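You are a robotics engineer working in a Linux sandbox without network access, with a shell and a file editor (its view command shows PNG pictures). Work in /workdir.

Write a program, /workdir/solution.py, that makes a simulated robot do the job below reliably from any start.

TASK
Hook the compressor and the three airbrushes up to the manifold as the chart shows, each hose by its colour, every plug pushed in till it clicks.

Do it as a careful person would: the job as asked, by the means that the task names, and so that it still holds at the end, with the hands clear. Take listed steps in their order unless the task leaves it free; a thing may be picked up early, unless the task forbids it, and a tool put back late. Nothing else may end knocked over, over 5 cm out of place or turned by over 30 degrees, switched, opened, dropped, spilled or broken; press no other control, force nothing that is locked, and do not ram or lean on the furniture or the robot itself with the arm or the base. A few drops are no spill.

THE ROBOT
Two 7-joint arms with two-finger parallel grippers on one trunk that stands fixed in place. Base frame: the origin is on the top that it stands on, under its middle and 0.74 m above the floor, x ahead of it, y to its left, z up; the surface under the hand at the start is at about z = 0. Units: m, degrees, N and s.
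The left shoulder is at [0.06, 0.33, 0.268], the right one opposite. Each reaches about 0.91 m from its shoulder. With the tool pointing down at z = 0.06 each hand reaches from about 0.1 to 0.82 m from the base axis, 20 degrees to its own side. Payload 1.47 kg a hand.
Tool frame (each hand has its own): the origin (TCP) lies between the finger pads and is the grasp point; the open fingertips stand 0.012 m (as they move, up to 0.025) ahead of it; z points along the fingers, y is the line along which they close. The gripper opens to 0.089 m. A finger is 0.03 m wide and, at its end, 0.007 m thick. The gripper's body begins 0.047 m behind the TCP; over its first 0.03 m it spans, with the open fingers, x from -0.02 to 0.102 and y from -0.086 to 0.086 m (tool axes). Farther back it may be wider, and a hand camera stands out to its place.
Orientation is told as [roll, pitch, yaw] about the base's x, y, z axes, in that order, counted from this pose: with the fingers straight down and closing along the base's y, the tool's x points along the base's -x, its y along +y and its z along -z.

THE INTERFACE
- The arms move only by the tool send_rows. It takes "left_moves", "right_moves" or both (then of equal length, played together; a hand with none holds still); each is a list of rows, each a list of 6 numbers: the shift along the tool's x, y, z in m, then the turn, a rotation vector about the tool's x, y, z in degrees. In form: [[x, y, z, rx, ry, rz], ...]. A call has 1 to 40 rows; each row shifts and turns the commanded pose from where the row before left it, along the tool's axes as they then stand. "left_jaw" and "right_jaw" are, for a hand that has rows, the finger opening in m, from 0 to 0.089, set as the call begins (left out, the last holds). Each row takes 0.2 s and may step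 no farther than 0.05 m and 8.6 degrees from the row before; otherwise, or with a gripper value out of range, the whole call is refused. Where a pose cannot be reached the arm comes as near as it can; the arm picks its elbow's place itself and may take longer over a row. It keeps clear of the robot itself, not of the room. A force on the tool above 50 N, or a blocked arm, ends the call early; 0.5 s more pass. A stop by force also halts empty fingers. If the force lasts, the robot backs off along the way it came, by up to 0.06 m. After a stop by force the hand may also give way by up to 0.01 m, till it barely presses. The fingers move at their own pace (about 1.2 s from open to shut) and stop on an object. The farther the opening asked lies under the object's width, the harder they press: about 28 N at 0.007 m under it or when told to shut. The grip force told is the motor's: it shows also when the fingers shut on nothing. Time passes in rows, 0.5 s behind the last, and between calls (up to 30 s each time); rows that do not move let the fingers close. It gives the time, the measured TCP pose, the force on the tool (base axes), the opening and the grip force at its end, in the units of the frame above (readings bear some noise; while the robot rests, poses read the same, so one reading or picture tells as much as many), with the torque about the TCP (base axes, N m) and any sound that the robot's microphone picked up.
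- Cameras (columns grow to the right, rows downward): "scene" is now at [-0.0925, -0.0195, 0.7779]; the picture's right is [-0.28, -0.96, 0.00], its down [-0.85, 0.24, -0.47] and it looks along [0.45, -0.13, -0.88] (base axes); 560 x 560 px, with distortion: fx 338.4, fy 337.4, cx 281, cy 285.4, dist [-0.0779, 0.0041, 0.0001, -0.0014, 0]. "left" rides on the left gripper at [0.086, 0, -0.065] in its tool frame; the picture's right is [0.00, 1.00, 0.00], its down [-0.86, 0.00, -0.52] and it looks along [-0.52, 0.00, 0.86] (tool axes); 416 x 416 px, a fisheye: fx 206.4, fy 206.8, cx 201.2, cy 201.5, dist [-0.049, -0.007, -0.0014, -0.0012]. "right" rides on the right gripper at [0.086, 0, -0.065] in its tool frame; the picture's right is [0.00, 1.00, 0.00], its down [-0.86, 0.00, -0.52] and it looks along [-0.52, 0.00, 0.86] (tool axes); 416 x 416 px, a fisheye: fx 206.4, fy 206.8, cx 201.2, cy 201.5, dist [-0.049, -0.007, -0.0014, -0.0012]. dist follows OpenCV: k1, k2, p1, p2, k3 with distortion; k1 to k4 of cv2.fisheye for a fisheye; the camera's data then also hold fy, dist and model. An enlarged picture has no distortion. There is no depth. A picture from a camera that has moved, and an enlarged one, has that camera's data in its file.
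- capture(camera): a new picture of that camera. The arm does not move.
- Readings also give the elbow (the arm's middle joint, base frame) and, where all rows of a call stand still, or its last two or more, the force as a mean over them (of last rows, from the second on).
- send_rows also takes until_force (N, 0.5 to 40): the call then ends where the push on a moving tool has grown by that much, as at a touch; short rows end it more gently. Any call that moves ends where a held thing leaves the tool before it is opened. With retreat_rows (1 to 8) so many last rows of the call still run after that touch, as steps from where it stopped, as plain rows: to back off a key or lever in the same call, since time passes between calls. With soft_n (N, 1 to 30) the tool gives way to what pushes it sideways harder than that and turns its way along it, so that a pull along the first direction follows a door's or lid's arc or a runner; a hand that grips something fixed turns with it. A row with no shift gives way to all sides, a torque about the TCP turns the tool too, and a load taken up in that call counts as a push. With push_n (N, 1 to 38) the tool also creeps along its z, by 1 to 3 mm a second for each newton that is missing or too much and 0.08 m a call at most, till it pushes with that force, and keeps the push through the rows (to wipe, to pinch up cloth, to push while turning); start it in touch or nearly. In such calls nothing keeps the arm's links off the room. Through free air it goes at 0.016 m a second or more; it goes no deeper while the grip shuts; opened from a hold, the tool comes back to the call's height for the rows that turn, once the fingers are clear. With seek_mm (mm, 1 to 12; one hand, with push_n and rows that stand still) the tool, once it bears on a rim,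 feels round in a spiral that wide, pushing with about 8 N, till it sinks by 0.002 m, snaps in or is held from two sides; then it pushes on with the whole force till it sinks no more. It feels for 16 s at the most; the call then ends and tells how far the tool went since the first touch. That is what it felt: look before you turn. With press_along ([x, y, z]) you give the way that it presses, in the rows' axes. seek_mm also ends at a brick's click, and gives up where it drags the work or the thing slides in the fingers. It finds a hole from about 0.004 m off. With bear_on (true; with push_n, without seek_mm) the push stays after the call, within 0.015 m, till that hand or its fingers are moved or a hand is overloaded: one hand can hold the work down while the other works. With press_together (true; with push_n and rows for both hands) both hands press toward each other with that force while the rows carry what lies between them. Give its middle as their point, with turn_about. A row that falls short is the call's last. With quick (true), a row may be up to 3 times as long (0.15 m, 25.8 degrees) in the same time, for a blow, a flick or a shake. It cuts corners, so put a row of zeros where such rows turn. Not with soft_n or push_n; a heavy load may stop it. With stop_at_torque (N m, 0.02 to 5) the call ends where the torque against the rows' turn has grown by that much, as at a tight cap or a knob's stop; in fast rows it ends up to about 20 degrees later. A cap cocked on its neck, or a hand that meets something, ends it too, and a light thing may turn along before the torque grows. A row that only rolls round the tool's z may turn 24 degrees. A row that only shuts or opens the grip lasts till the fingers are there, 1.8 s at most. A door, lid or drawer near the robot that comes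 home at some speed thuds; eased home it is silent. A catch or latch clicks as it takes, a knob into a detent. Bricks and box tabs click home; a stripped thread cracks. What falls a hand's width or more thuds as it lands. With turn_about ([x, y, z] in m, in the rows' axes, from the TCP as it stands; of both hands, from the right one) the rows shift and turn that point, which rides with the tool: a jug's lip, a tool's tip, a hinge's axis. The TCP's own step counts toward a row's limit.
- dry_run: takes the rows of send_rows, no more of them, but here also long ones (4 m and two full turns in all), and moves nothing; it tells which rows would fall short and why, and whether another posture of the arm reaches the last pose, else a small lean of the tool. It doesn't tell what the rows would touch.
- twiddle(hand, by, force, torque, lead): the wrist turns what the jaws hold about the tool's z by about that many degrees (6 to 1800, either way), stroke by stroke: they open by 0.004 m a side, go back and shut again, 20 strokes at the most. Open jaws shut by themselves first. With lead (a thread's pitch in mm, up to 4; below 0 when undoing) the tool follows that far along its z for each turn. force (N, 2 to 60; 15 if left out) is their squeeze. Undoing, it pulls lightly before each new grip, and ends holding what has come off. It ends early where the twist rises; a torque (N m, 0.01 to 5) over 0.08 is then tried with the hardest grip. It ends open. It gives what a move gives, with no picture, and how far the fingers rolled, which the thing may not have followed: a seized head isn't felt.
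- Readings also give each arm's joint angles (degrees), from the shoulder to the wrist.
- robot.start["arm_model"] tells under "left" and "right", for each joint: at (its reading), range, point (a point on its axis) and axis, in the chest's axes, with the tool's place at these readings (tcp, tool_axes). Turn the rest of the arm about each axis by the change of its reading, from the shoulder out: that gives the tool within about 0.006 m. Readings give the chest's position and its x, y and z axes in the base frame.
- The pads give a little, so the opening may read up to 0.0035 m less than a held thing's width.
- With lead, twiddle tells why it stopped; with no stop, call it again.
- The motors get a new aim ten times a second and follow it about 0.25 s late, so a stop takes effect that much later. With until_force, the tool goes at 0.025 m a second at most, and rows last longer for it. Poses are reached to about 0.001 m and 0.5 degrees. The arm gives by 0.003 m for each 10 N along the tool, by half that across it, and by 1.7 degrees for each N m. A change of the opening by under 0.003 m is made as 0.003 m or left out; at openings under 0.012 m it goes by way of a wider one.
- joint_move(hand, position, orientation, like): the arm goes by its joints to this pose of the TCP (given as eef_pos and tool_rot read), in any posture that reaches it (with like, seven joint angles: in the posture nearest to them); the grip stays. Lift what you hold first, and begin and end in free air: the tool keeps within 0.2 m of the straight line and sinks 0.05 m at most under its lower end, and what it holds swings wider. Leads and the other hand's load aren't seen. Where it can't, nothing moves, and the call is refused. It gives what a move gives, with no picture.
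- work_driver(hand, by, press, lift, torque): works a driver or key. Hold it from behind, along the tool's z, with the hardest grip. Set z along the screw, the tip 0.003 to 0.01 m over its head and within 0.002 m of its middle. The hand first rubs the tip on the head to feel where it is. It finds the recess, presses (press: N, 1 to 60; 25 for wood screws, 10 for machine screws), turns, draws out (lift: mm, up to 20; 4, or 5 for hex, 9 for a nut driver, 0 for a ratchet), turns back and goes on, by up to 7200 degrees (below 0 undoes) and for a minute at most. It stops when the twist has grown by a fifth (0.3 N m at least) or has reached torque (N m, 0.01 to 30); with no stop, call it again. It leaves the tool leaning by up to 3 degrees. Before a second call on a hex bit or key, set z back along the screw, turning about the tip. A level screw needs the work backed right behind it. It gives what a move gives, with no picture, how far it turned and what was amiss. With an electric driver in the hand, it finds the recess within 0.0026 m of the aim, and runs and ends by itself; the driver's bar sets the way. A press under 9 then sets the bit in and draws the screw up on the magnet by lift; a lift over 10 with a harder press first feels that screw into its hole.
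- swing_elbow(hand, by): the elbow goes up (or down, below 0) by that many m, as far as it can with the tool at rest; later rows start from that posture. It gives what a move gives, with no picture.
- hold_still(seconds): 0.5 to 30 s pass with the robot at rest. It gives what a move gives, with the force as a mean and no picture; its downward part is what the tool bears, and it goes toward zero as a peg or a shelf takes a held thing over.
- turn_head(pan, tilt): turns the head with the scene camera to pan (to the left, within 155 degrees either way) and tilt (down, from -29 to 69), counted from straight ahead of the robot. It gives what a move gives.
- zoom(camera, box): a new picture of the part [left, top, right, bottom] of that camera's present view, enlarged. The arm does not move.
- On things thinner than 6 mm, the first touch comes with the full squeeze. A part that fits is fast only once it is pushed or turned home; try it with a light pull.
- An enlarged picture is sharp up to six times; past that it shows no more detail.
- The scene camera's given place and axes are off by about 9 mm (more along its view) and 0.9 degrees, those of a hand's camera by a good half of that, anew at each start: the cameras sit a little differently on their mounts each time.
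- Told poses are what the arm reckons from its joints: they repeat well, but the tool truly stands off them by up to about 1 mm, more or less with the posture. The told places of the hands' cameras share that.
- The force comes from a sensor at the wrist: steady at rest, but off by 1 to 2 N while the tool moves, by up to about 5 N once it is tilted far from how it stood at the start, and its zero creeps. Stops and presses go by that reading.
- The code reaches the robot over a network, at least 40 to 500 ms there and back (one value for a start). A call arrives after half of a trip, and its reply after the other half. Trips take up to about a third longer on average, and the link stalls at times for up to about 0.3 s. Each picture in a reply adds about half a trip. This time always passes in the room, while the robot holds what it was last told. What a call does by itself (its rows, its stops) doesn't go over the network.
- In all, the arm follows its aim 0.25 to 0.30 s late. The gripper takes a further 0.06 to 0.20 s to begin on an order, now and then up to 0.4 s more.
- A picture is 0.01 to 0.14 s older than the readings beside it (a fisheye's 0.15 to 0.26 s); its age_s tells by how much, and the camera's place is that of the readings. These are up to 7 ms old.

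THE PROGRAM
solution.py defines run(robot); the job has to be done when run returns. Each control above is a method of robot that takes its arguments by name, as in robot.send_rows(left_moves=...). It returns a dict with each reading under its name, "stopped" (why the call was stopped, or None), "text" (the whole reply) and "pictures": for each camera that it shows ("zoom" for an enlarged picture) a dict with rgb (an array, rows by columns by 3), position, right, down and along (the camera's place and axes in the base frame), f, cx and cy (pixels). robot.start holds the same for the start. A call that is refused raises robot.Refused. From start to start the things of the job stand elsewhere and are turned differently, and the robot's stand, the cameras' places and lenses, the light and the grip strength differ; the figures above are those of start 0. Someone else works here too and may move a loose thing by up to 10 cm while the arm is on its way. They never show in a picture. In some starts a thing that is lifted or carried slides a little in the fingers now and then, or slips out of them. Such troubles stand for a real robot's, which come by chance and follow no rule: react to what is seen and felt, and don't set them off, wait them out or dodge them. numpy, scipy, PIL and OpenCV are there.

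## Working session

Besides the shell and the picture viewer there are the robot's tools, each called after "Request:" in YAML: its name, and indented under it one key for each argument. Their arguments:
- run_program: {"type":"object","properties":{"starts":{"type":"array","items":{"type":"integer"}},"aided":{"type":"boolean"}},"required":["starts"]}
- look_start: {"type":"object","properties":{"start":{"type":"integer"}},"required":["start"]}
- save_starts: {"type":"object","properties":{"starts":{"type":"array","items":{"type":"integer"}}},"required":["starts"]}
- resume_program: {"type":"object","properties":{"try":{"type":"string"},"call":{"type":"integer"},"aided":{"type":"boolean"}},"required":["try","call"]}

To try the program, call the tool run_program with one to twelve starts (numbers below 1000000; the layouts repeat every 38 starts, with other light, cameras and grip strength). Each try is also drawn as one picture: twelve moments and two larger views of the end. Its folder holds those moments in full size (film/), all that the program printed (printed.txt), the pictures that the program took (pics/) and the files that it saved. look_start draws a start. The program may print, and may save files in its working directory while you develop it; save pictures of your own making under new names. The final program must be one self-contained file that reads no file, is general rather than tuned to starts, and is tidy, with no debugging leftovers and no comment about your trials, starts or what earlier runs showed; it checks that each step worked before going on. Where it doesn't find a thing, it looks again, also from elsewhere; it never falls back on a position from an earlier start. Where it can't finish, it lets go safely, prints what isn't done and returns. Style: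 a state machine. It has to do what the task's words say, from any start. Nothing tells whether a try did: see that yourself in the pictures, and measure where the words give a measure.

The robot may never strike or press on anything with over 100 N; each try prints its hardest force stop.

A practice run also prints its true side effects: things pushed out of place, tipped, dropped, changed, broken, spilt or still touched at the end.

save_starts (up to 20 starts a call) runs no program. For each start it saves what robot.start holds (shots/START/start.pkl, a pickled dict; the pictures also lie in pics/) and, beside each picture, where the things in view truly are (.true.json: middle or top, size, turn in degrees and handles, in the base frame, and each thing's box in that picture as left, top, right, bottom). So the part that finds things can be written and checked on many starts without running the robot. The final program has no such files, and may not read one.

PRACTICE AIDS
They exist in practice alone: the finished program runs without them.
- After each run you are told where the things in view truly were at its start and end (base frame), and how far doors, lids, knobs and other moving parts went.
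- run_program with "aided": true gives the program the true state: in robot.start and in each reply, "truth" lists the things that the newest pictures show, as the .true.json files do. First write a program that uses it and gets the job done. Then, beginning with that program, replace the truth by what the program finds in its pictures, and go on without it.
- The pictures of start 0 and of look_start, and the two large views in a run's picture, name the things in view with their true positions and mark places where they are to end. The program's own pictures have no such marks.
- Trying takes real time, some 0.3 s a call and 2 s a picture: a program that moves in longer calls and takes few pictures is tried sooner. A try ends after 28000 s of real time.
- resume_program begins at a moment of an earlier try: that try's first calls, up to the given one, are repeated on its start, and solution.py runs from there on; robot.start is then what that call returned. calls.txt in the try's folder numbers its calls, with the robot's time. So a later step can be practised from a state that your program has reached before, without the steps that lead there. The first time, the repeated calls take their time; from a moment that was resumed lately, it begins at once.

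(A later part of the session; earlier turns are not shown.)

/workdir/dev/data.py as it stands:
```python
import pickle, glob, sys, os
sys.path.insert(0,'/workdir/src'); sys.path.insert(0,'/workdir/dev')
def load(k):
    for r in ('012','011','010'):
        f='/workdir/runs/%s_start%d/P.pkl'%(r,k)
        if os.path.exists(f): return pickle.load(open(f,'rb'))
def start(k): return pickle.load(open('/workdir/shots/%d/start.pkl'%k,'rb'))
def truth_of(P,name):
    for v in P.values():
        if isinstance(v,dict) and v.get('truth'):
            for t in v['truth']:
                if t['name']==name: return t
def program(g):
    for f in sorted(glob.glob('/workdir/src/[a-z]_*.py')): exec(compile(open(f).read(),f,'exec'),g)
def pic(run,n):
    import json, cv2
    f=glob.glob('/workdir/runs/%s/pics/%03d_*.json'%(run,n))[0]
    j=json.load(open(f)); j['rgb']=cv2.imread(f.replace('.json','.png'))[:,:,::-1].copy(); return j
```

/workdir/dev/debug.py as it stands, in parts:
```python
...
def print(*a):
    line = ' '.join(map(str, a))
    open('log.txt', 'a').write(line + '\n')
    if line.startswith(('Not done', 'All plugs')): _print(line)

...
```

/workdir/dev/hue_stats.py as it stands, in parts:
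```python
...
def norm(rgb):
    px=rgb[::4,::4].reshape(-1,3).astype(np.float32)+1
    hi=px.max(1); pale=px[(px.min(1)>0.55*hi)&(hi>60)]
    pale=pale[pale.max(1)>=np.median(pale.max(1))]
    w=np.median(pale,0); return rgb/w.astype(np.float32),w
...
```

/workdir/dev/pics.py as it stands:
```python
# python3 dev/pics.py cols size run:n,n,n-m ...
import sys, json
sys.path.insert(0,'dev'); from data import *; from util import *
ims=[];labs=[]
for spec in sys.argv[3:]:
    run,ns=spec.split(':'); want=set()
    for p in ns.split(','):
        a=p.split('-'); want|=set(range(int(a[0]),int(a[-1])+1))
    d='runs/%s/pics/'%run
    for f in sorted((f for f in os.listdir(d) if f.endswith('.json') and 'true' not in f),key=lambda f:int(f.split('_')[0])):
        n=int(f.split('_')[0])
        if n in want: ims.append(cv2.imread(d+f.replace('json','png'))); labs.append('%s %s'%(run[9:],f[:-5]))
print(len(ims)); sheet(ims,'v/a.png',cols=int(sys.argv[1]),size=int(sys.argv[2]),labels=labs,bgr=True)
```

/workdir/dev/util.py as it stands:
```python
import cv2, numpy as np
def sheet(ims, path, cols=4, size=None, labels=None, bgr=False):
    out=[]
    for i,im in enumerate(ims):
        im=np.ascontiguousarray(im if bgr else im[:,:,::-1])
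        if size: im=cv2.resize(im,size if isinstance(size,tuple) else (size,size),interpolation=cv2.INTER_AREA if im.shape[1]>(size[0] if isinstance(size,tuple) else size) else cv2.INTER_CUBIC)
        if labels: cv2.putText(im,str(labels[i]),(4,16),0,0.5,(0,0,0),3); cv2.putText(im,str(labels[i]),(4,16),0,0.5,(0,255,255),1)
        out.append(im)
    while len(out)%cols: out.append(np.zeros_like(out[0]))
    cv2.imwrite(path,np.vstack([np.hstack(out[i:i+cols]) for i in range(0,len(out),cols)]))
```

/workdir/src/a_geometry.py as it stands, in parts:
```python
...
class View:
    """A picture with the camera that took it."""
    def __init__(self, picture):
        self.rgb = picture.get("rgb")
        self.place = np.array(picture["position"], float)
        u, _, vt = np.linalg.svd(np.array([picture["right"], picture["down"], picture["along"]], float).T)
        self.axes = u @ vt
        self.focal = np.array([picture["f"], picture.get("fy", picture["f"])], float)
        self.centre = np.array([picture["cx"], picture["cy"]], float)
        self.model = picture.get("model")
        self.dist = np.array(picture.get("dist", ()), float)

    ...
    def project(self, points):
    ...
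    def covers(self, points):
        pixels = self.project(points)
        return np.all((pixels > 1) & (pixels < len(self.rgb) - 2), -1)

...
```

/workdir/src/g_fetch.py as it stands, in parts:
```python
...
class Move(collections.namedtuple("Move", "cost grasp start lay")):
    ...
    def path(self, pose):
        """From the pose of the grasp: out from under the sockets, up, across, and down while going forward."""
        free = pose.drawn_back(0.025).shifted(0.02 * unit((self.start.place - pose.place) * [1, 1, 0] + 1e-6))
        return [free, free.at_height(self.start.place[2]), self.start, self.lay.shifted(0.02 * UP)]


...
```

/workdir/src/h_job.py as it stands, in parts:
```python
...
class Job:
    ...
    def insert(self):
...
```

Request:
run_program:
  starts: [13,12,9,3]
  aided: true

```text
start 13: the program ran to its end; ended at 1136 s after 568 calls; force stops 0; side effects: none; picture: runs/021_start13/film.png
truly, at the start (base frame, m): black airbrush hose middle [0.415, -0.03, 0.004]; black hose plug middle [0.401, 0.193, 0.007], turned 4.0 degrees; black hose plug middle [0.43, -0.253, 0.007], turned 4.0 degrees; pink airbrush hose middle [0.351, -0.187, 0.005]; pink hose plug middle [0.173, 0.032, 0.007], turned 59.0 degrees; pink hose plug middle [0.413, -0.468, 0.007], turned 3.0 degrees; blue airbrush hose middle [0.394, -0.04, 0.008]; blue hose plug middle [0.345, 0.251, 0.008], turned 3.0 degrees; blue hose plug middle [0.366, -0.324, 0.008], turned -30.0 degrees; teal airbrush hose middle [0.325, -0.004, 0.003]; teal hose plug middle [0.389, 0.331, 0.007], turned -3.0 degrees; teal hose plug middle [0.257, -0.338, 0.007], turned -12.0 degrees; pink airbrush middle [0.518, -0.22, 0.103], turned -90.0 degrees; blue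 airbrush middle [0.518, -0.305, 0.103], turned -90.0 degrees; bench compressor middle [0.628, 0.178, 0.061], turned -72.0 degrees; teal airbrush middle [0.518, -0.39, 0.103], turned -90.0 degrees
truly, at the end (base frame, m): black airbrush hose middle [0.382, 0.126, 0.032]; black hose plug middle [0.523, 0.154, 0.055], turned 111.0 degrees; black hose plug middle [0.463, 0.085, 0.055], turned -88.0 degrees; pink airbrush hose middle [0.317, -0.147, 0.039]; pink hose plug middle [0.464, -0.035, 0.055], turned -88.0 degrees; pink hose plug middle [0.464, -0.22, 0.093], turned 92.0 degrees; blue airbrush hose middle [0.321, -0.177, 0.043]; blue hose plug middle [0.464, -0.095, 0.055], turned -90.0 degrees; blue hose plug middle [0.464, -0.305, 0.093], turned -90.0 degrees; teal airbrush hose middle [0.325, -0.167, 0.045]; teal hose plug middle [0.464, 0.025, 0.055], turned -90.0 degrees; teal hose plug middle [0.464, -0.39, 0.093], turned 90.0 degrees; teal airbrush middle [0.518, -0.39, 0.103], turned -90.0 degrees; blue airbrush middle [0.518, -0.305, 0.103], turned -90.0 degrees; pink airbrush middle [0.518, -0.22, 0.103], turned -90.0 degrees
All plugs have clicked in.

start 12: the program ran to its end; ended at 1050 s after 571 calls; force stops 0; side effects: none; picture: runs/021_start12/film.png
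truly, at the start (base frame, m): black airbrush hose middle [0.33, 0.125, 0.004]; black hose plug middle [0.314, 0.348, 0.007], turned 4.0 degrees; black hose plug middle [0.346, -0.097, 0.007], turned 4.0 degrees; pink airbrush hose middle [0.279, 0.04, 0.004]; pink hose plug middle [0.273, 0.338, 0.007], turned 1.0 degrees; pink hose plug middle [0.287, -0.258, 0.007], turned 1.0 degrees; blue airbrush hose middle [0.241, -0.134, 0.004]; blue hose plug middle [0.217, 0.163, 0.007], turned 5.0 degrees; blue hose plug middle [0.266, -0.431, 0.007], turned 5.0 degrees; teal airbrush hose middle [0.166, -0.134, 0.003]; teal hose plug middle [0.151, 0.209, 0.007], turned 2.0 degrees; teal hose plug middle [0.181, -0.476, 0.007], turned 2.0 degrees; pink airbrush middle [0.418, -0.17, 0.103], turned -90.0 degrees; hook-up chart middle [0.564, -0.158, 0.188], turned -93.0 degrees; blue airbrush middle [0.418, -0.255, 0.103], turned -90.0 degrees; teal airbrush middle [0.418, -0.34, 0.103], turned -90.0 degrees
truly, at the end (base frame, m): black airbrush hose middle [0.293, 0.134, 0.034]; black hose plug middle [0.423, 0.227, 0.055], turned -60.0 degrees; black hose plug middle [0.364, 0.135, 0.055], turned 93.0 degrees; pink airbrush hose middle [0.287, 0.004, 0.039]; pink hose plug middle [0.364, 0.015, 0.055], turned -91.0 degrees; pink hose plug middle [0.364, -0.17, 0.093], turned 91.0 degrees; blue airbrush hose middle [0.218, -0.155, 0.036]; blue hose plug middle [0.364, -0.045, 0.055], turned -88.0 degrees; blue hose plug middle [0.364, -0.255, 0.093], turned 92.0 degrees; teal airbrush hose middle [0.219, -0.136, 0.04]; teal hose plug middle [0.364, 0.075, 0.055], turned -89.0 degrees; teal hose plug middle [0.364, -0.34, 0.093], turned -91.0 degrees; teal airbrush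 middle [0.418, -0.34, 0.103], turned -90.0 degrees; blue airbrush middle [0.418, -0.255, 0.103], turned -90.0 degrees; bench compressor middle [0.516, 0.278, 0.061], turned -61.0 degrees; pink airbrush middle [0.418, -0.17, 0.103], turned -90.0 degrees
All plugs have clicked in.

start 9: the program ran to its end; ended at 3087 s after 1539 calls; force stops 0; side effects: air brush pink tipped; air brush blue tipped; picture: runs/021_start9/film.png
truly, at the start (base frame, m): black airbrush hose middle [0.464, 0.061, 0.004]; black hose plug middle [0.47, 0.284, 0.007], turned -1.0 degrees; black hose plug middle [0.46, -0.161, 0.007], turned -1.0 degrees; pink airbrush hose middle [0.341, 0.034, 0.004]; pink hose plug middle [0.331, 0.332, 0.007], turned 2.0 degrees; pink hose plug middle [0.352, -0.264, 0.007], turned 2.0 degrees; blue airbrush hose middle [0.23, -0.011, 0.005]; blue hose plug middle [0.191, 0.279, 0.007], turned -8.0 degrees; blue hose plug middle [0.302, -0.297, 0.007], turned 6.0 degrees; teal airbrush hose middle [0.24, -0.052, 0.003]; teal hose plug middle [0.26, 0.29, 0.007], turned -3.0 degrees; teal hose plug middle [0.224, -0.394, 0.007], turned -3.0 degrees; pink airbrush middle [0.518, -0.22, 0.103], turned -90.0 degrees; blue airbrush middle [0.518, -0.305, 0.103], turned -90.0 degrees; teal airbrush middle [0.518, -0.39, 0.103], turned -90.0 degrees; hook-up chart middle [0.648, -0.134, 0.188], turned -90.0 degrees
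truly, at the end (base frame, m): black airbrush hose middle [0.382, 0.099, 0.035]; black hose plug middle [0.516, 0.168, 0.055], turned 105.0 degrees; black hose plug middle [0.464, 0.085, 0.055], turned -87.0 degrees; pink airbrush hose middle [0.277, -0.165, 0.018]; pink hose plug middle [0.464, -0.035, 0.055], turned -89.0 degrees; pink hose plug middle [0.357, -0.267, 0.009], turned 130.0 degrees; blue airbrush hose middle [0.291, -0.207, 0.015]; blue hose plug middle [0.464, -0.095, 0.055], turned -88.0 degrees; blue hose plug middle [0.367, -0.409, 0.009], turned 77.0 degrees; teal airbrush hose middle [0.355, -0.137, 0.049]; teal hose plug middle [0.463, 0.025, 0.055], turned -90.0 degrees; teal hose plug middle [0.464, -0.39, 0.093], turned 90.0 degrees; teal airbrush middle [0.518, -0.39, 0.103], turned -90.0 degrees; blue airbrush middle [0.422, -0.411, 0.01], turned 107.0 degrees; pink airbrush middle [0.392, -0.225, 0.01], turned 160.0 degrees; bench compressor middle [0.619, 0.193, 0.061], turned -77.0 degrees
Not done: no plug has clicked into pink airbrush, blue airbrush

start 3: the program ran to its end; ended at 1055 s after 559 calls; force stops 0; side effects: none; picture: runs/021_start3/film.png
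truly, at the start (base frame, m): black airbrush hose middle [0.411, -0.04, 0.004]; black hose plug middle [0.43, 0.182, 0.007], turned -5.0 degrees; black hose plug middle [0.392, -0.262, 0.007], turned -5.0 degrees; pink airbrush hose middle [0.367, -0.11, 0.004]; pink hose plug middle [0.362, 0.189, 0.007], turned -1.0 degrees; pink hose plug middle [0.378, -0.407, 0.007], turned 2.0 degrees; blue airbrush hose middle [0.334, -0.014, 0.004]; blue hose plug middle [0.352, 0.284, 0.007], turned -5.0 degrees; blue hose plug middle [0.317, -0.311, 0.007], turned -3.0 degrees; teal airbrush hose middle [0.275, -0.069, 0.003]; teal hose plug middle [0.281, 0.274, 0.007], turned -1.0 degrees; teal hose plug middle [0.27, -0.412, 0.007], turned -1.0 degrees; pink airbrush middle [0.518, -0.22, 0.103], turned -90.0 degrees; blue airbrush middle [0.518, -0.305, 0.103], turned -90.0 degrees; teal airbrush middle [0.518, -0.39, 0.103], turned -90.0 degrees; hook-up chart middle [0.68, -0.125, 0.188], turned -94.0 degrees
truly, at the end (base frame, m): black airbrush hose middle [0.408, 0.056, 0.032]; black hose plug middle [0.511, 0.163, 0.054], turned -54.0 degrees; black hose plug middle [0.464, 0.084, 0.055], turned 93.0 degrees; pink airbrush hose middle [0.343, -0.144, 0.04]; pink hose plug middle [0.464, -0.035, 0.055], turned -93.0 degrees; pink hose plug middle [0.464, -0.22, 0.093], turned -90.0 degrees; blue airbrush hose middle [0.319, -0.201, 0.039]; blue hose plug middle [0.464, -0.095, 0.055], turned -89.0 degrees; blue hose plug middle [0.464, -0.305, 0.092], turned -94.0 degrees; teal airbrush hose middle [0.318, -0.184, 0.038]; teal hose plug middle [0.464, 0.025, 0.055], turned -86.0 degrees; teal hose plug middle [0.464, -0.39, 0.093], turned 90.0 degrees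; teal airbrush middle [0.518, -0.39, 0.103], turned -90.0 degrees; blue airbrush middle [0.518, -0.305, 0.103], turned -90.0 degrees; pink airbrush middle [0.518, -0.22, 0.103], turned -90.0 degrees; bench compressor middle [0.601, 0.229, 0.061], turned -54.0 degrees
All plugs have clicked in.
```

```bash
cd /workdir && cut -c1-210 runs/021_start9/log.txt | grep -v "^    drift" | head -90
```

```text
  fetch manifold IN [ 0.46  -0.161] -92: left hose l0.31 lean(0, 0) at [0.467 0.15 ] 83 to [0.437 0.24 ] 32 h0.10 -> [ 0.392 -0.005] -72 c0.29 t44
    fit -1.8 -0.0 -0.1 | -0.3 -0.4 s0.67 loose 0.8 0.1 -2.5 | -0.2 1.4 s0.90 hole -1.9 1.8 l0.77 lean [0. 0. 0.] right TRUE -2.8 -0.2 -0.3 t0
    push 3.1/11 5.8/9 9.3/10 10.0/17 []
    push 11.0/24 15.7/24 ['snap']
manifold IN: the black plug is in
    fit -3.0 -0.1 -0.1 | -0.1 0.4 s0.87 loose -1.8 -0.1 -1.2 | -0.2 1.2 s0.93 hole -3.4 0.1 l0.77 lean [0. 0. 0.] left TRUE -3.0 0.0 -0.0 t0
    push 3.6/8 9.2/6 10.9/15 []
    push 12.3/22 16.2/26 ['snap']
port 2: the pink plug is in
    fit -3.7 -0.2 -0.0 | 1.5 -0.2 s0.63 loose -0.8 -0.5 -2.4 | 0.8 0.8 s0.80 hole -2.6 1.2 l0.76 lean [-15.  -0.   0.] left TRUE -2.3 0.5 -0.3 t0
    push 2.5/14 2.6/16 []
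    push 1.1/15 []
    push 5.2/6 9.5/12 10.2/15 []
    push 10.7/17 []
  regrip [-15.  -4.   0.] 0.03 0.01688638280167557
  hold 60 [-26.  15.  -0.] 0.019997288826787432
    push 10.4/16 14.6/19 ['snap']
compressor: the black plug is in
  fetch port 3 [0.194 0.28 ] 82: left plug l0.01 lean(12, -25) at [0.193 0.269] 82 to [0.333 0.239] 88 h0.11 -> [0.328 0.247] 88 c0.17 t510
    fit -3.2 -0.4 -0.1 | -0.7 0.8 s0.77 loose -1.6 -0.0 -1.6 | 0.2 2.0 s0.83 hole -3.1 -0.7 l0.76 lean [0. 0. 0.] left TRUE -3.4 -0.1 -0.0 t0
    push 5.2/5 9.6/8 10.4/15 []
    push 11.3/22 12.4/29 16.5/31 ['snap']
port 3: the blue plug is in
  fetch port 1 [0.262 0.291] 85: left plug l0.01 lean(15, 0) at [0.261 0.28 ] 85 to [0.342 0.309] 81 h0.11 -> [0.337 0.318] 81 c0.10 t660
    fit -3.1 -0.1 -0.1 | 0.2 0.4 s0.90 loose -1.8 -0.1 -1.3 | 0.0 1.2 s0.93 hole -3.2 0.6 l0.76 lean [0. 0. 0.] left TRUE -3.2 0.3 0.6 t0
    push 5.8/7 10.0/10 10.7/15 []
    push 11.9/24 16.6/24 ['snap']
port 1: the teal plug is in
    fit -4.2 0.1 -0.1 | 0.3 -0.5 s0.87 loose -3.5 0.0 -0.7 | 0.3 -0.2 s0.87 hole -3.2 -0.2 l0.80 lean [0. 0. 0.] right TRUE -5.2 0.1 0.2 t0
    push 3.4/13 6.6/7 10.6/12 11.0/16 []
    push 15.7/18 ['snap']
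pink airbrush: the pink plug is in
  fetch blue airbrush [ 0.286 -0.355] -37: right plug l0.01 lean(-15, 0) at [ 0.277 -0.349] -37 to [ 0.313 -0.453] -80 h0.11 -> [ 0.309 -0.462] -80 c0.15 t870
    fit -3.6 -0.3 -0.2 | -0.6 -1.0 s0.73 loose -2.4 0.1 -1.1 | 0.4 -0.1 s0.77 hole -2.4 -0.2 l0.79 lean [0. 0. 0.] right TRUE -4.0 -0.1 -0.7 t0
    push 5.5/7 9.5/12 10.0/14 10.2/15 []
    push 12.4/27 16.2/30 ['snap']
   [send_rows 987]  ['heard: pop']
blue airbrush: the blue plug is in
  regrip [0. 0. 0.] 0.03 0.021522565842210094
    push 10.4/13 10.6/21 10.9/29 11.3/36 12.5/39 16.1/38 19.1/39 22.7/38 []
   [send_rows 1043]  ['heard: pop']
press_home: the plug doesn't click
  fetch manifold IN unseen: left hose l0.26 lean(0, 0) at [0.337 0.131] 199 to [0.352 0.176] 139 h0.10 -> [0.209 0.121] -111 c0.19 t1079
   [send_rows 1113] stopped in row 10 (left hand): the force on the tool changed by as much as was asked; the commanded pose now l []
   [creep 1114] at [0.332 0.148 0.087] for [0.332 0.149 0.101] force [ 4.4  0.2 -1.3] width 0.0045
fetch: the left hand was held up on its way, or lost its load
   [send_rows 1117] stopped in row 6 (left hand): the force on the tool changed by as much as was asked; the commanded pose now li []
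   [creep 1118] at [0.332 0.149 0.092] for [0.331 0.149 0.15 ] force [0.5 0.  0.1] width 0.0045
  fetch manifold IN [ 0.252 -0.06 ] -76: left hose l0.28 lean(0, 0) at [0.35 0.16] 196 to [0.365 0.175] 127 h0.10 -> [0.23  0.129] -114 c0.17 t1143
fetch: the fingers don't get down to the bench 0.0050
  fetch manifold IN [ 0.252 -0.059] -76: left hose l0.06 lean(0, 0) at [ 0.241 -0.005] 99 to [0.181 0.055] 118 h0.10 -> [0.207 0.006] -62 c0.33 t1188
   [send_rows 1241] stopped in row 34 (left hand): the force on the tool changed by as much as was asked; the commanded pose now l []
   [send_rows 1249]  ['heard: thud']
    fit -3.2 -0.0 -0.2 | -0.2 -0.8 s0.77 loose -1.1 0.3 -1.9 | -0.2 0.3 s0.87 hole -0.4 0.3 l0.77 lean [8. 0. 0.] right TRUE -4.3 -1.0 0.5 t0
    push 5.0/5 9.8/9 10.3/14 10.6/15 []
    push 11.8/24 16.5/24 ['snap']
manifold IN: the black plug is in
  regrip [0. 0. 0.] 0.03 0.021018945952508673
    push 10.4/12 10.7/20 11.0/28 11.4/36 13.6/39 16.1/39 19.2/39 22.4/39 []
   [send_rows 1382]  ['heard: pop']
press_home: the plug doesn't click
    fit -4.4 -0.2 -0.1 | -0.2 0.9 s0.83 loose -2.8 -0.1 -1.7 | -0.3 2.0 s0.97 hole 0.2 0.1 l0.76 lean [0. 0. 0.] left TRUE -4.4 0.1 -0.3 t0
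    push 3.7/9 6.4/11 9.6/10 10.0/14 10.4/16 []
    push 11.3/24 16.2/26 ['snap']
port 3: the blue plug is in
  regrip [0. 0. 0.] 0.03 0.02098954578071412
    push 10.9/11 11.2/21 11.5/29 12.0/37 14.6/39 16.9/39 20.8/38 24.1/39 []
   [send_rows 1537]  ['heard: pop']
press_home: the plug doesn't click
    fit -4.5 -0.1 -0.1 | 0.0 0.8 s0.90 loose -3.1 -0.1 -1.5 | 0.0 1.8 s0.93 hole 0.3 0.1 l0.77 lean [0. 0. 0.] left TRUE -4.3 -0.4 -0.1 t0
    push 6.1/6 9.9/10 10.8/14 10.9/15 []
    push 16.1/17 ['snap']
port 2: the pink plug is in
  regrip [0. 0. 0.] 0.03 0.02093220900318847
    push 10.9/13 11.2/23 11.3/31 12.3/39 14.7/39 16.2/39 20.4/39 23.8/38 []
   [send_rows 1681]  ['heard: pop']
press_home: the plug doesn't click
    fit -4.1 -0.1 -0.1 | -0.0 -4.0 s0.83 loose -3.6 -0.1 -0.5 | -0.1 -3.8 s0.87 hole -0.1 0.0 l0.76 lean [0. 0. 0.] left TRUE -5.0 0.1 1.1 t-5
    push 6.3/5 9.8/10 9.9/17 []
    push 10.5/28 12.8/35 18.8/31 ['snap']
port 1: the teal plug is in
  regrip [  4. -19.   0.] 0.03 0.01702090360863442
  hold 90 [-30.  -0.  -0.] 0.05042942354488256
    push 10.4/14 11.0/24 14.7/24 18.7/26 24.7/27 []
   [send_rows 1878]  ['heard: pop']
press_home: the plug doesn't click
   [send_rows 1925]  ['heard: thud']
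    fit -3.6 0.2 -0.1 | 0.6 -1.0 s0.57 loose -1.6 -0.1 -2.0 | 0.9 0.4 s0.73 hole -2.5 1.1 l0.77 lean [-8. -0.  0.] left TRUE -3.6 0.3 0.4 t0
    push 6.0/5 9.7/9 11.1/15 []
    push 11.5/16 11.7/18 []
```

View /workdir/runs/021_start9/film.png

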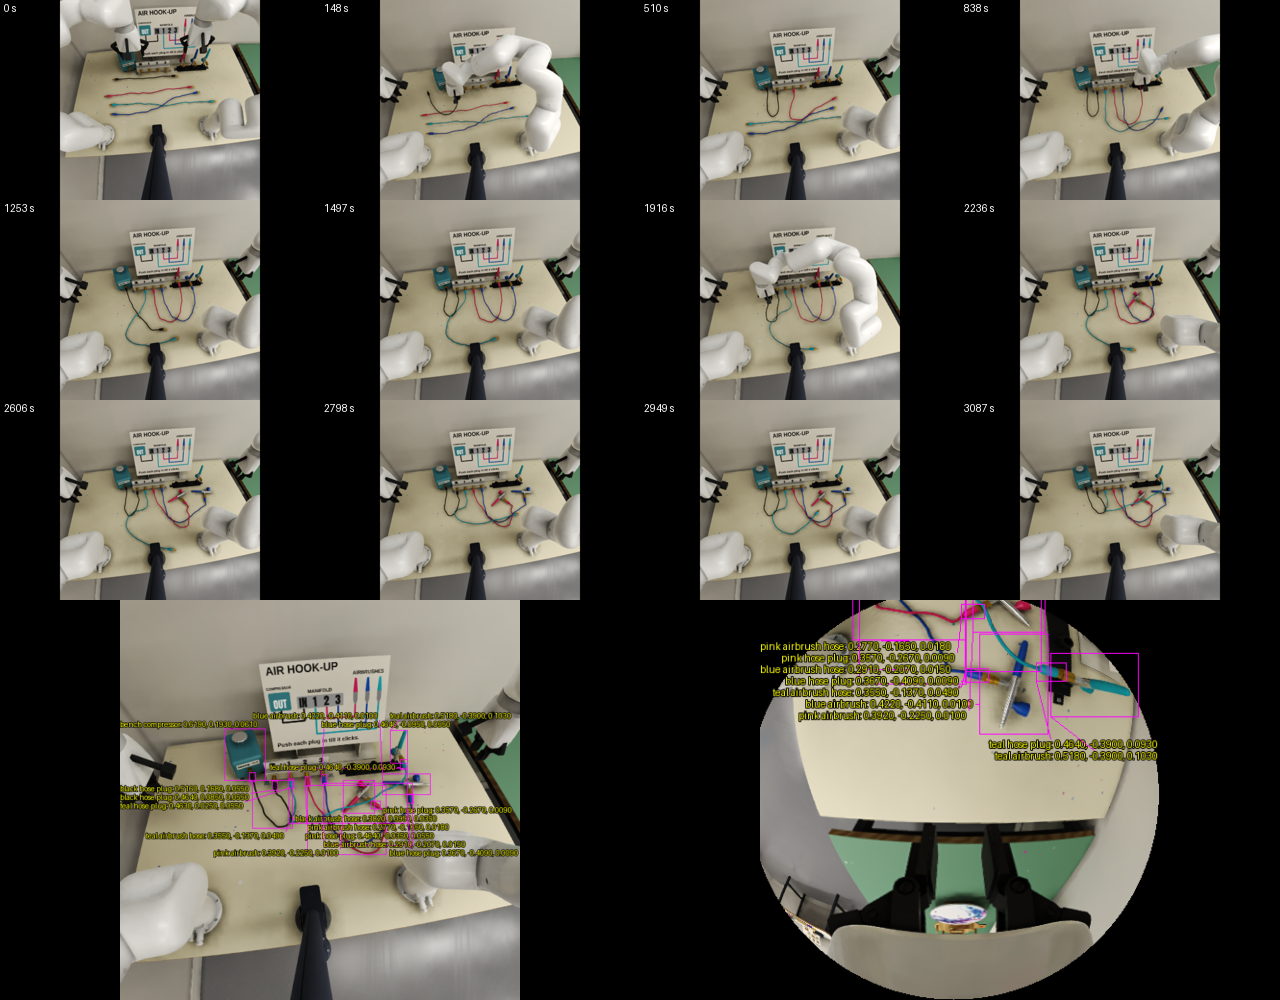

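```bash
cd /workdir && awk '$2>965 && $2<1020' runs/021_start9/calls.txt | tr '\n' ';'; echo; cut -c1-210 runs/021_start9/log.txt | grep -v "^    drift" | sed -n 90,140p; ls runs/021_start9/film; grep -l pop runs/*/log.txt runs/*/printed.txt 2>/dev/null
```

```text
509 966.5 s joint_move;510 969.2 s send_rows;511 970.5 s send_rows;512 970.9 s zoom;513 973.3 s send_rows;514 974.9 s send_rows;515 976.4 s send_rows;516 977.8 s send_rows;517 979.3 s send_rows;518 980.6 s send_rows;519 982.0 s send_rows;520 983.5 s send_rows;521 985.0 s send_rows;522 986.8 s send_rows;523 988.3 s send_rows;524 991.8 s send_rows;525 996.6 s send_rows;526 998.1 s send_rows;527 1000.6 s joint_move;528 1002.1 s joint_move;529 1002.5 s capture;530 1003.0 s zoom;531 1003.7 s zoom;532 1004.2 s zoom;533 1004.7 s zoom;534 1005.5 s zoom;535 1006.8 s send_rows;536 1009.5 s joint_move;537 1011.0 s joint_move;538 1012.5 s joint_move;539 1014.1 s joint_move;540 1019.8 s send_rows;
    push 11.5/16 11.7/18 []
  regrip [-15.  -3.   0.] 0.03 0.018167043201940278
  hold 60 [-26.  15.  -0.] 0.020180597965715346
    push 11.1/17 15.1/21 ['snap']
compressor: the black plug is in
  regrip [ -0. -10.   0.] 0.03 0.03395392615511778
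    push 10.5/16 11.0/27 12.8/35 15.6/37 18.5/38 21.3/38 22.8/38 []
   [send_rows 2167]  ['heard: pop']
press_home: the plug doesn't click
   [send_rows 2181] stopped in row 14 (right hand): the force on the tool changed by as much as was asked; the commanded pose now  []
   [creep 2182] at [ 0.354 -0.22   0.11 ] for [ 0.354 -0.22   0.066] force [ 0.7 -0.4 -1.3] width 0.0147
  regrip [ -0. -10.   0.] 0.03 0.034336410360107886
regrip: the plug isn't between the fingers
  fetch blue airbrush [ 0.475 -0.282] 33: right hose l0.10 lean(0, 0) at [ 0.374 -0.303] 2 to [ 0.329 -0.363] -72 h0.10 -> [ 0.362 -0.461] -72 c0.20 t2236
    fit -8.7 0.0 4.4 | 1.3 -4.6 s0.40 loose -7.4 0.1 2.9 | 1.3 -4.4 s0.47 hole -8.0 8.0 l-0.06 lean [0. 0. 0.] right TRUE -5.0 0.6 0.4 t3
aim: the socket isn't where it was
  fetch blue airbrush [ 0.393 -0.39 ] -1: right hose l0.07 lean(0, 0) at [ 0.327 -0.366] -51 to [ 0.312 -0.381] -76 h0.10 -> [ 0.33  -0.451] -76 c-0.01 t2372
  fetch pink airbrush [ 0.359 -0.239] 69: right hose l0.07 lean(0, 0) at [ 0.313 -0.292] -151 to [ 0.313 -0.262] -243 h0.10 -> [ 0.346 -0.326] -63 c0.25 t2426
  fetch pink airbrush [ 0.376 -0.264] 17: right hose l0.09 lean(0, 0) at [ 0.297 -0.279] -183 to [ 0.297 -0.234] -244 h0.10 -> [ 0.336 -0.313] -64 c0.19 t2489
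  fetch pink airbrush [ 0.364 -0.239] 39: right hose l0.09 lean(0, 0) at [ 0.285 -0.243] -11 to [ 0.3   -0.243] -65 h0.10 -> [ 0.337 -0.322] -65 c0.19 t2550
  fetch pink airbrush [ 0.363 -0.244] 41: right hose l0.07 lean(0, 0) at [ 0.301 -0.256] -204 to [ 0.286 -0.211] -235 h0.10 -> [ 0.326 -0.27 ] -55 c0.09 t2606
  fetch teal airbrush unseen: right hose l0.17 lean(0, -15) at [0.101 0.054] -125 to [ 0.312 -0.171] -57 h0.10 -> [ 0.346 -0.309] -129 c0.64 t2666
fetch: the right arm finds no way
  fetch teal airbrush unseen: right hose l0.18 lean(0, 0) at [0.116 0.074] -126 to [ 0.326 -0.166] -58 h0.07 -> [ 0.329 -0.287] -162 c0.68 t2723
  fetch teal airbrush [ 0.252 -0.304] -74: right hose l0.10 lean(0, -15) at [ 0.235 -0.202] -82 to [ 0.325 -0.442] -95 h0.10 -> [ 0.317 -0.545] -95 c0.21 t2798
fetch: there is no room for the fingers
  fetch teal airbrush [ 0.252 -0.304] -74: right hose l0.22 lean(0, 0) at [ 0.221 -0.091] -81 to [ 0.191 -0.031] -34 h0.10 -> [ 0.288 -0.193] -92 c0.48 t2829
  fetch teal airbrush [ 0.25  -0.141] -59: right hose l0.12 lean(0, 0) at [ 0.188 -0.038] -65 to [ 0.203 -0.098] -46 h0.10 -> [ 0.287 -0.184] -46 c0.32 t2888
    fit -4.4 0.4 2.7 | 1.9 -7.4 s0.57 loose -2.5 -0.0 1.1 | 0.3 -6.1 s0.80 hole -1.8 -1.5 l0.73 lean [0. 0. 0.] right TRUE -3.2 0.6 0.8 t-6
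    fit -0.2 -0.3 -0.1 | -0.5 -0.3 s0.63 loose 0.9 -0.3 -0.7 | -0.2 0.1 s0.67 hole -0.2 -0.2 l0.76 lean [-0. -7.  0.] right TRUE 1.5 0.8 -1.4 t1
    push 7.0/6 8.8/18 []
    push 14.1/17 ['snap']
teal airbrush: the teal plug is in
pick: there is no room for the fingers
pick: there is no room for the fingers
Not done: no plug has clicked into pink airbrush, blue airbrush
00_0s.png
01_148s.png
02_510s.png
03_838s.png
04_1253s.png
05_1497s.png
06_1916s.png
07_2236s.png
08_2606s.png
09_2798s.png
10_2949s.png
11_3087s.png
runs/021_start9/log.txt
runs/008_start0/printed.txt
```

```bash
cd /workdir && ls runs/021_start9/pics | grep png | awk -F_ '$1>=500 && $1<=660' | tr '\n' ' '; python3 - <<'EOF'
import sys; sys.path.insert(0,'dev')
from util import *
import cv2, glob, json
d='runs/021_start9/'
ims=[];labs=[]
for f in ['03_838s','04_1253s','05_1497s','06_1916s']:
    im=cv2.imread(d+'film/'+f+'.png'); h=im.shape[0]; ims.append(cv2.resize(im[int(h*.28):int(h*.62),int(h*.47):int(h*.81)],(520,520),interpolation=cv2.INTER_CUBIC)); labs.append(f)
sheet(ims,'v/a.png',cols=4,size=400,labels=labs,bgr=True)
EOF
```

```text
509_scene.png 510_zoom.png 511_zoom.png 512_zoom.png 513_zoom.png 514_zoom.png 515_zoom.png 516_zoom.png 517_zoom.png 518_zoom.png 519_zoom.png 524_zoom.png 539_scene.png 540_zoom.png 541_zoom.png 542_zoom.png 543_zoom.png 544_zoom.png 545_zoom.png 546_zoom.png 547_zoom.png 548_zoom.png 549_zoom.png 553_zoom.png 563_zoom.png 581_scene.png 582_zoom.png 583_zoom.png 584_zoom.png 585_zoom.png 586_zoom.png 621_scene.png 622_zoom.png 623_zoom.png 624_zoom.png 625_zoom.png 626_zoom.png 627_zoom.png 628_zoom.png 629_zoom.png 630_zoom.png 631_zoom.png 632_zoom.png 638_zoom.png 656_scene.png 657_zoom.png 658_zoom.png 659_zoom.png 660_zoom.png 
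```

View /workdir/v/a.png

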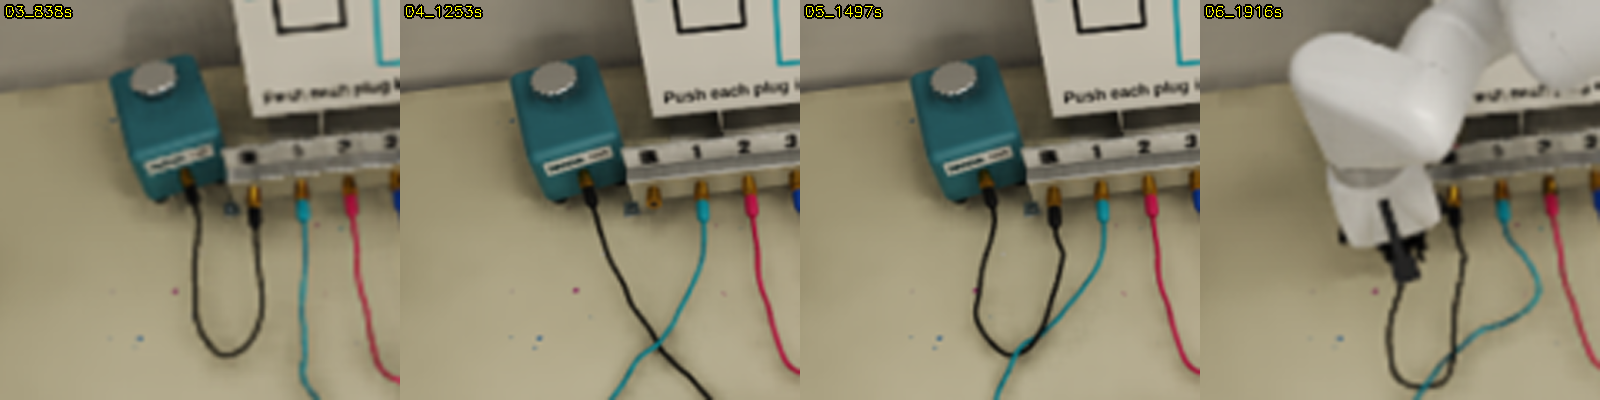

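```bash
cd /workdir && python3 - <<'EOF'
import sys; sys.path.insert(0,'dev')
from util import *
import cv2, glob, json
d='runs/021_start9/'
ims=[];labs=[]
# the third zoom tile of each inspect shows the holder
fs=sorted(glob.glob(d+'pics/*_zoom.json'),key=lambda f:int(f.split('/')[-1].split('_')[0]))
from data import *
program(globals())
for f in fs:
    j=json.load(open(f))
    if j['position'][2]<.7: continue
    j['rgb']=cv2.imread(f.replace('json','png')); v=View(j); p=np.array([.5,-.305,.1])
    if v.covers(p+[[0,.1,0],[0,-.1,0]]).all() and j['f']<1500:
        c=v.project(p).astype(int); im=cv2.copyMakeBorder(j['rgb'],150,150,150,150,cv2.BORDER_CONSTANT)[c[1]+150-110:c[1]+150+110,c[0]+150-130:c[0]+150+130]
        ims.append(cv2.resize(im,(390,330))); labs.append(f.split('/')[-1][:-10])
print(labs)
k=[i for i,l in enumerate(labs) if int(l)>=370][:12]
sheet([ims[i] for i in k],'v/a.png',cols=4,labels=[labs[i] for i in k],bgr=True)
EOF
grep -c . runs/021_start9/calls.txt; awk '$4=="capture"{printf "%s:%s ",$1,$2}' runs/021_start9/calls.txt; ls runs/021_start9/pics | grep scene.png | tr '\n' ' '
```

```text
['045']
1538
13:18.2 39:45.5 69:104.8 115:188.4 159:279.2 217:389.6 271:510.1 301:570.8 346:659.8 374:712.5 416:794.3 459:870.5 488:927.7 529:1002.5 568:1079.8 602:1143.1 627:1188.1 661:1253.5 703:1341.2 740:1417.5 781:1497.4 817:1572.0 853:1642.9 889:1713.8 942:1818.3 993:1934.4 1029:2006.7 1086:2134.0 1125:2200.2 1148:2235.9 1182:2299.3 1212:2372.1 1235:2425.9 1262:2488.9 1289:2550.2 1314:2605.8 1340:2666.4 1368:2723.0 1397:2797.9 1414:2829.7 1441:2888.2 1468:2949.1 1509:3031.9 1524:3060.3 000_scene.png 016_scene.png 046_scene.png 084_scene.png 1001_scene.png 1053_scene.png 1089_scene.png 1147_scene.png 1186_scene.png 1209_scene.png 1243_scene.png 1273_scene.png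 1296_scene.png 1323_scene.png 1350_scene.png 1375_scene.png 139_scene.png 1401_scene.png 1429_scene.png 1458_scene.png 1475_scene.png 1502_scene.png 1529_scene.png 1570_scene.png 1585_scene.png 190_scene.png 255_scene.png 313_scene.png 345_scene.png 392_scene.png 421_scene.png 465_scene.png 509_scene.png 539_scene.png 581_scene.png 621_scene.png 656_scene.png 681_scene.png 716_scene.png 759_scene.png 797_scene.png 839_scene.png 875_scene.png 911_scene.png 947_scene.png Traceback (most recent call last):
  File "<stdin>", line 19, in <module>
  File "/workdir/dev/util.py", line 10, in sheet
    cv2.imwrite(path,np.vstack([np.hstack(out[i:i+cols]) for i in range(0,len(out),cols)]))
                     ~~~~~~~~~^^^^^^^^^^^^^^^^^^^^^^^^^^^^^^^^^^^^^^^^^^^^^^^^^^^^^^^^^^^^
    return _nx.concatenate(arrs, 0, dtype=dtype, casting=casting)
           ~~~~~~~~~~~~~~~^^^^^^^^^^^^^^^^^^^^^^^^^^^^^^^^^^^^^^^
ValueError: need at least one array to concatenate
```

```bash
cd /workdir && python3 dev/pics.py 4 400 021_start9:512,513,542,543,584,585,586,684,685,719,720,1004 && python3 - <<'EOF'
import json
for n in (582,583,584,585,586):
    j=json.load(open('/workdir/runs/021_start9/pics/%d_zoom.json'%n)); print(n,j['f'],j['position'])
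EOF
```

```text
12
582 1827.9 [-0.0851, -0.0107, 0.7831]
583 933.9 [-0.0851, -0.0107, 0.7831]
584 982.3 [-0.0851, -0.0107, 0.7831]
585 944.3 [-0.0851, -0.0107, 0.7831]
586 2042.9 [-0.0851, -0.0107, 0.7831]
```

View /workdir/v/a.png

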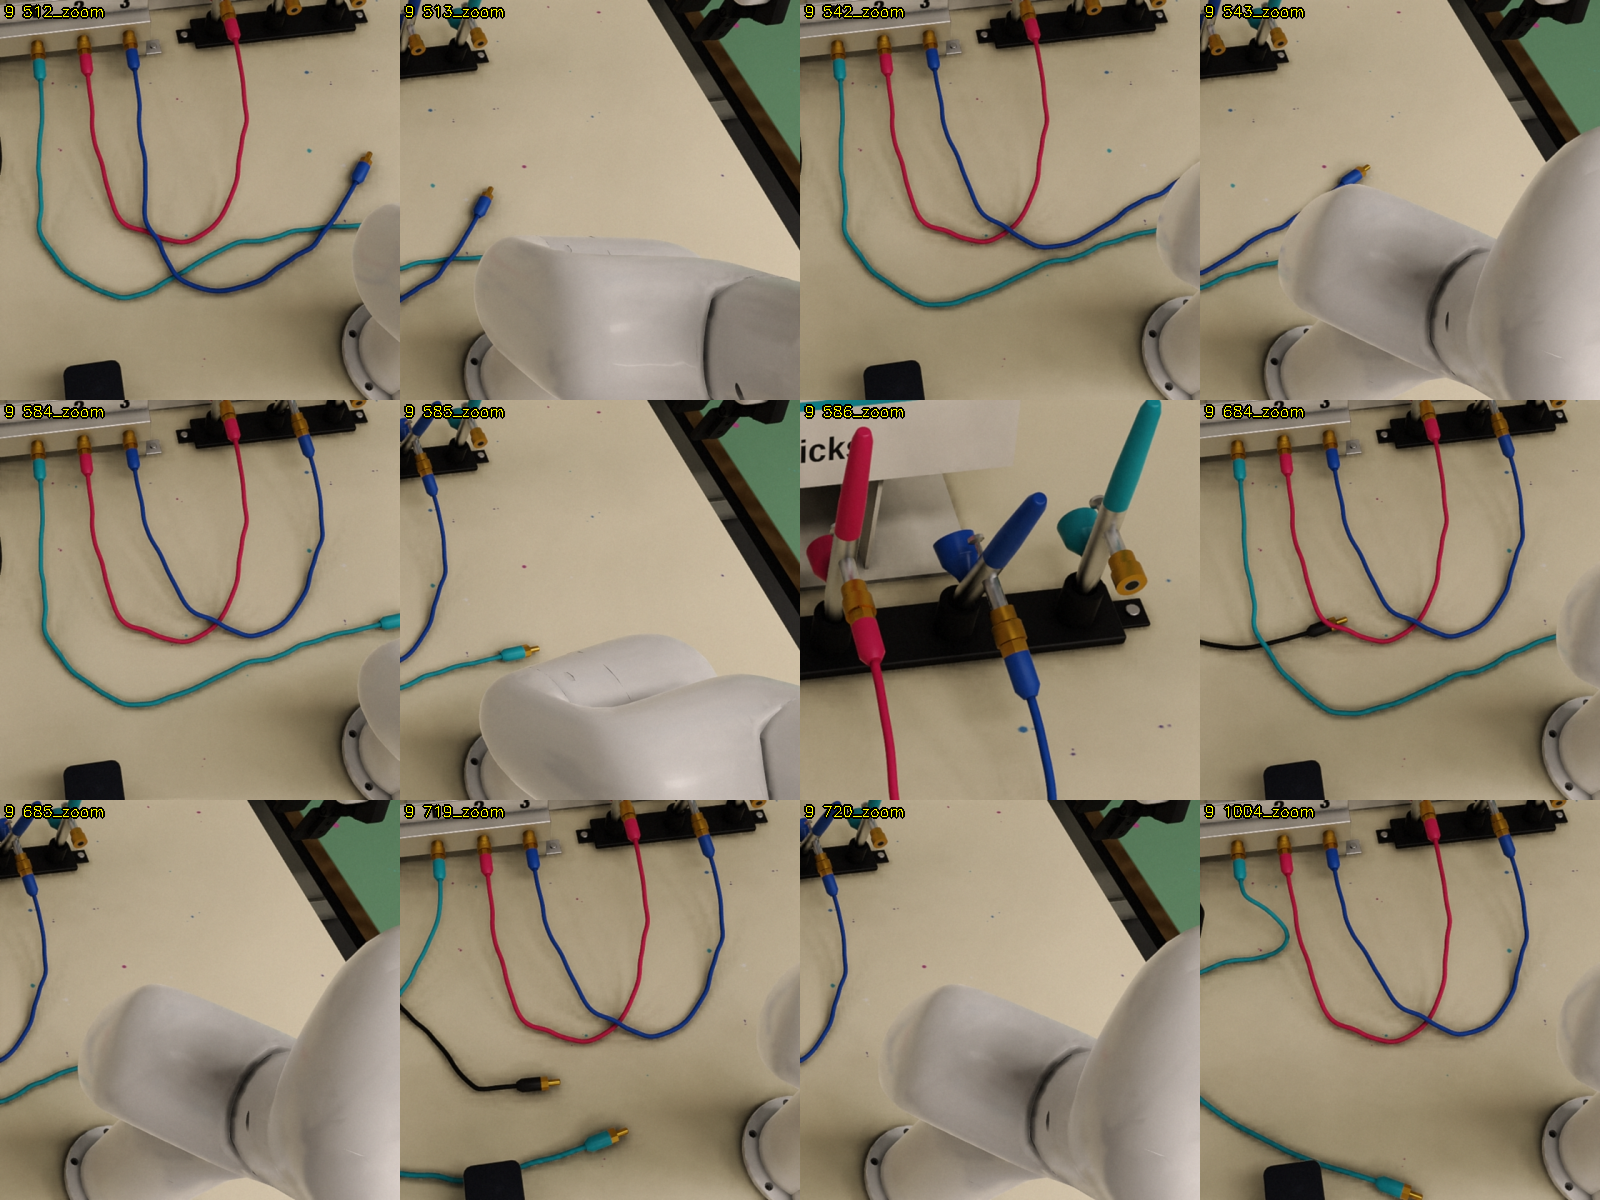

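```bash
cd /workdir && cat > dev/probe_pop.py <<'EOF'
import numpy as np, math
from scipy.spatial.transform import Rotation
TD=np.diag([-1.,1,-1])
def run(robot):
    r=robot.start
    def show(t,r): print(t,np.round(r['right_eef_pos'],4),r['right_tool_rot'],'F',r['right_force'],'T',r['right_torque'],'w',r['right_width'],[l for l in r['text'].splitlines() if 'heard' in l],r.get('stopped'))
    def nudge(r,s):
        A=Rotation.from_euler('xyz',r['right_tool_rot'],degrees=True).as_matrix()@TD
        n=math.ceil(np.linalg.norm(s)/.004) or 1
        return robot.send_rows(right_moves=[list(np.r_[A.T@s/n,0,0,0])]*n+[[0]*6])
    show('start',r); F=np.array(r['right_force']); s=.75*F/1550
    for i in range(5):
        r=nudge(r,s/5); show('relax %d'%i,r)
    for i in range(8):
        r=nudge(r,np.array([-.002,0,0])); show('back %d'%i,r)
        if 'pop' in r['text']: break
EOF
cp dev/probe_pop.py solution.py
```

```text
(no output)
```

Request:
resume_program:
  try: "021_start9"
  call: 521
  aided: true

```text
start 9: the program ran to its end; ended at 1000 s after 13 calls; force stops 0; side effects: air blue hose b is still touched; picture: runs/022_start9/film.png
truly, at the start (base frame, m): black airbrush hose middle [0.464, 0.061, 0.004]; black hose plug middle [0.47, 0.284, 0.007], turned -1.0 degrees; black hose plug middle [0.46, -0.161, 0.007], turned -1.0 degrees; pink airbrush hose middle [0.341, 0.034, 0.004]; pink hose plug middle [0.331, 0.332, 0.007], turned 2.0 degrees; pink hose plug middle [0.352, -0.264, 0.007], turned 2.0 degrees; blue airbrush hose middle [0.23, -0.011, 0.005]; blue hose plug middle [0.191, 0.279, 0.007], turned -8.0 degrees; blue hose plug middle [0.302, -0.297, 0.007], turned 6.0 degrees; teal airbrush hose middle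 [0.24, -0.052, 0.003]; teal hose plug middle [0.26, 0.29, 0.007], turned -3.0 degrees; teal hose plug middle [0.224, -0.394, 0.007], turned -3.0 degrees; pink airbrush middle [0.518, -0.22, 0.103], turned -90.0 degrees; blue airbrush middle [0.518, -0.305, 0.103], turned -90.0 degrees; teal airbrush middle [0.518, -0.39, 0.103], turned -90.0 degrees; hook-up chart middle [0.648, -0.134, 0.188], turned -90.0 degrees
truly, at the end (base frame, m): black airbrush hose middle [0.372, 0.127, 0.035]; black hose plug middle [0.508, 0.164, 0.055], turned -78.0 degrees; black hose plug middle [0.464, 0.085, 0.055], turned -89.0 degrees; pink airbrush hose middle [0.316, -0.124, 0.038]; pink hose plug middle [0.464, -0.035, 0.055], turned -88.0 degrees; pink hose plug middle [0.464, -0.22, 0.093], turned 105.0 degrees; blue airbrush hose middle [0.31, -0.201, 0.044]; blue hose plug middle [0.464, -0.095, 0.055], turned -88.0 degrees; blue hose plug middle [0.451, -0.305, 0.102], turned 93.0 degrees; teal airbrush hose middle [0.236, -0.09, 0.013]; teal hose plug middle [0.464, 0.025, 0.055], turned -89.0 degrees; teal hose plug middle [0.209, -0.38, 0.007], turned 4.0 degrees; blue airbrush middle [0.507, -0.304, 0.115], turned -89.0 degrees; teal airbrush middle [0.518, -0.39, 0.103], turned -90.0 degrees; pink airbrush middle [0.518, -0.22, 0.103], turned -90.0 degrees; hook-up chart middle [0.648, -0.134, 0.188], turned -90.0 degrees
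start [ 0.4584 -0.3053  0.1132] [-0.3, 2.2, 0.2] F [-26.4, -0.6, 0.3] T [0.08, 0.44, -0.01] w 0.0147 [] None
relax 0 [ 0.4583 -0.3054  0.1131] [-0.3, 1.9, 0.3] F [-20.1, 0.6, -1.6] T [0.07, 0.41, 0.01] w 0.0147 [] None
relax 1 [ 0.4583 -0.3054  0.113 ] [-0.3, 1.7, 0.3] F [-14.2, 0.4, -4.8] T [0.07, 0.37, 0.01] w 0.0147 [] None
relax 2 [ 0.4581 -0.3054  0.1129] [-0.3, 1.4, 0.2] F [-3.8, -0.1, -12.7] T [0.1, 0.36, 0.0] w 0.0147 [] None
relax 3 [ 0.458  -0.3055  0.1129] [-0.2, 0.9, 0.2] F [1.1, 2.3, -18.7] T [0.09, 0.31, 0.03] w 0.0147 [] None
relax 4 [ 0.4592 -0.3054  0.12  ] [-0.1, 0.1, 0.1] F [0.0, -0.2, -1.0] T [0.04, 0.1, 0.0] w 0.0147 ['heard: pop'] None
back 0 [ 0.457  -0.305   0.1193] [-0.1, 0.0, 0.1] F [1.3, -0.2, -1.1] T [0.07, -0.04, 0.01] w 0.0147 [] None
back 1 [ 0.4549 -0.3054  0.1187] [-0.1, 0.1, 0.1] F [1.4, -0.1, -1.2] T [0.05, 0.06, 0.01] w 0.0147 [] None
back 2 [ 0.4534 -0.306   0.1193] [-0.1, -0.1, 0.1] F [2.4, 0.1, -1.3] T [0.05, -0.07, 0.01] w 0.0147 [] None
back 3 [ 0.452  -0.3058  0.1192] [-0.1, -0.5, 0.0] F [4.2, -0.3, -1.8] T [0.04, -0.19, -0.01] w 0.0147 [] None
back 4 [ 0.451  -0.3054  0.1193] [-0.2, -0.7, 0.0] F [5.5, -0.5, -2.2] T [0.02, -0.28, -0.02] w 0.0147 [] None
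back 5 [ 0.4498 -0.3055  0.1198] [-0.1, -0.9, 0.1] F [6.8, 0.0, -2.2] T [0.04, -0.39, 0.01] w 0.0147 [] None
back 6 [ 0.4488 -0.3058  0.1207] [0.0, -1.2, 0.1] F [8.4, 0.0, -2.5] T [0.07, -0.51, 0.02] w 0.0147 [] None
back 7 [ 0.4481 -0.3057  0.1208] [0.0, -1.5, 0.1] F [10.1, 0.2, -3.1] T [0.08, -0.66, 0.03] w 0.0147 [] None
```

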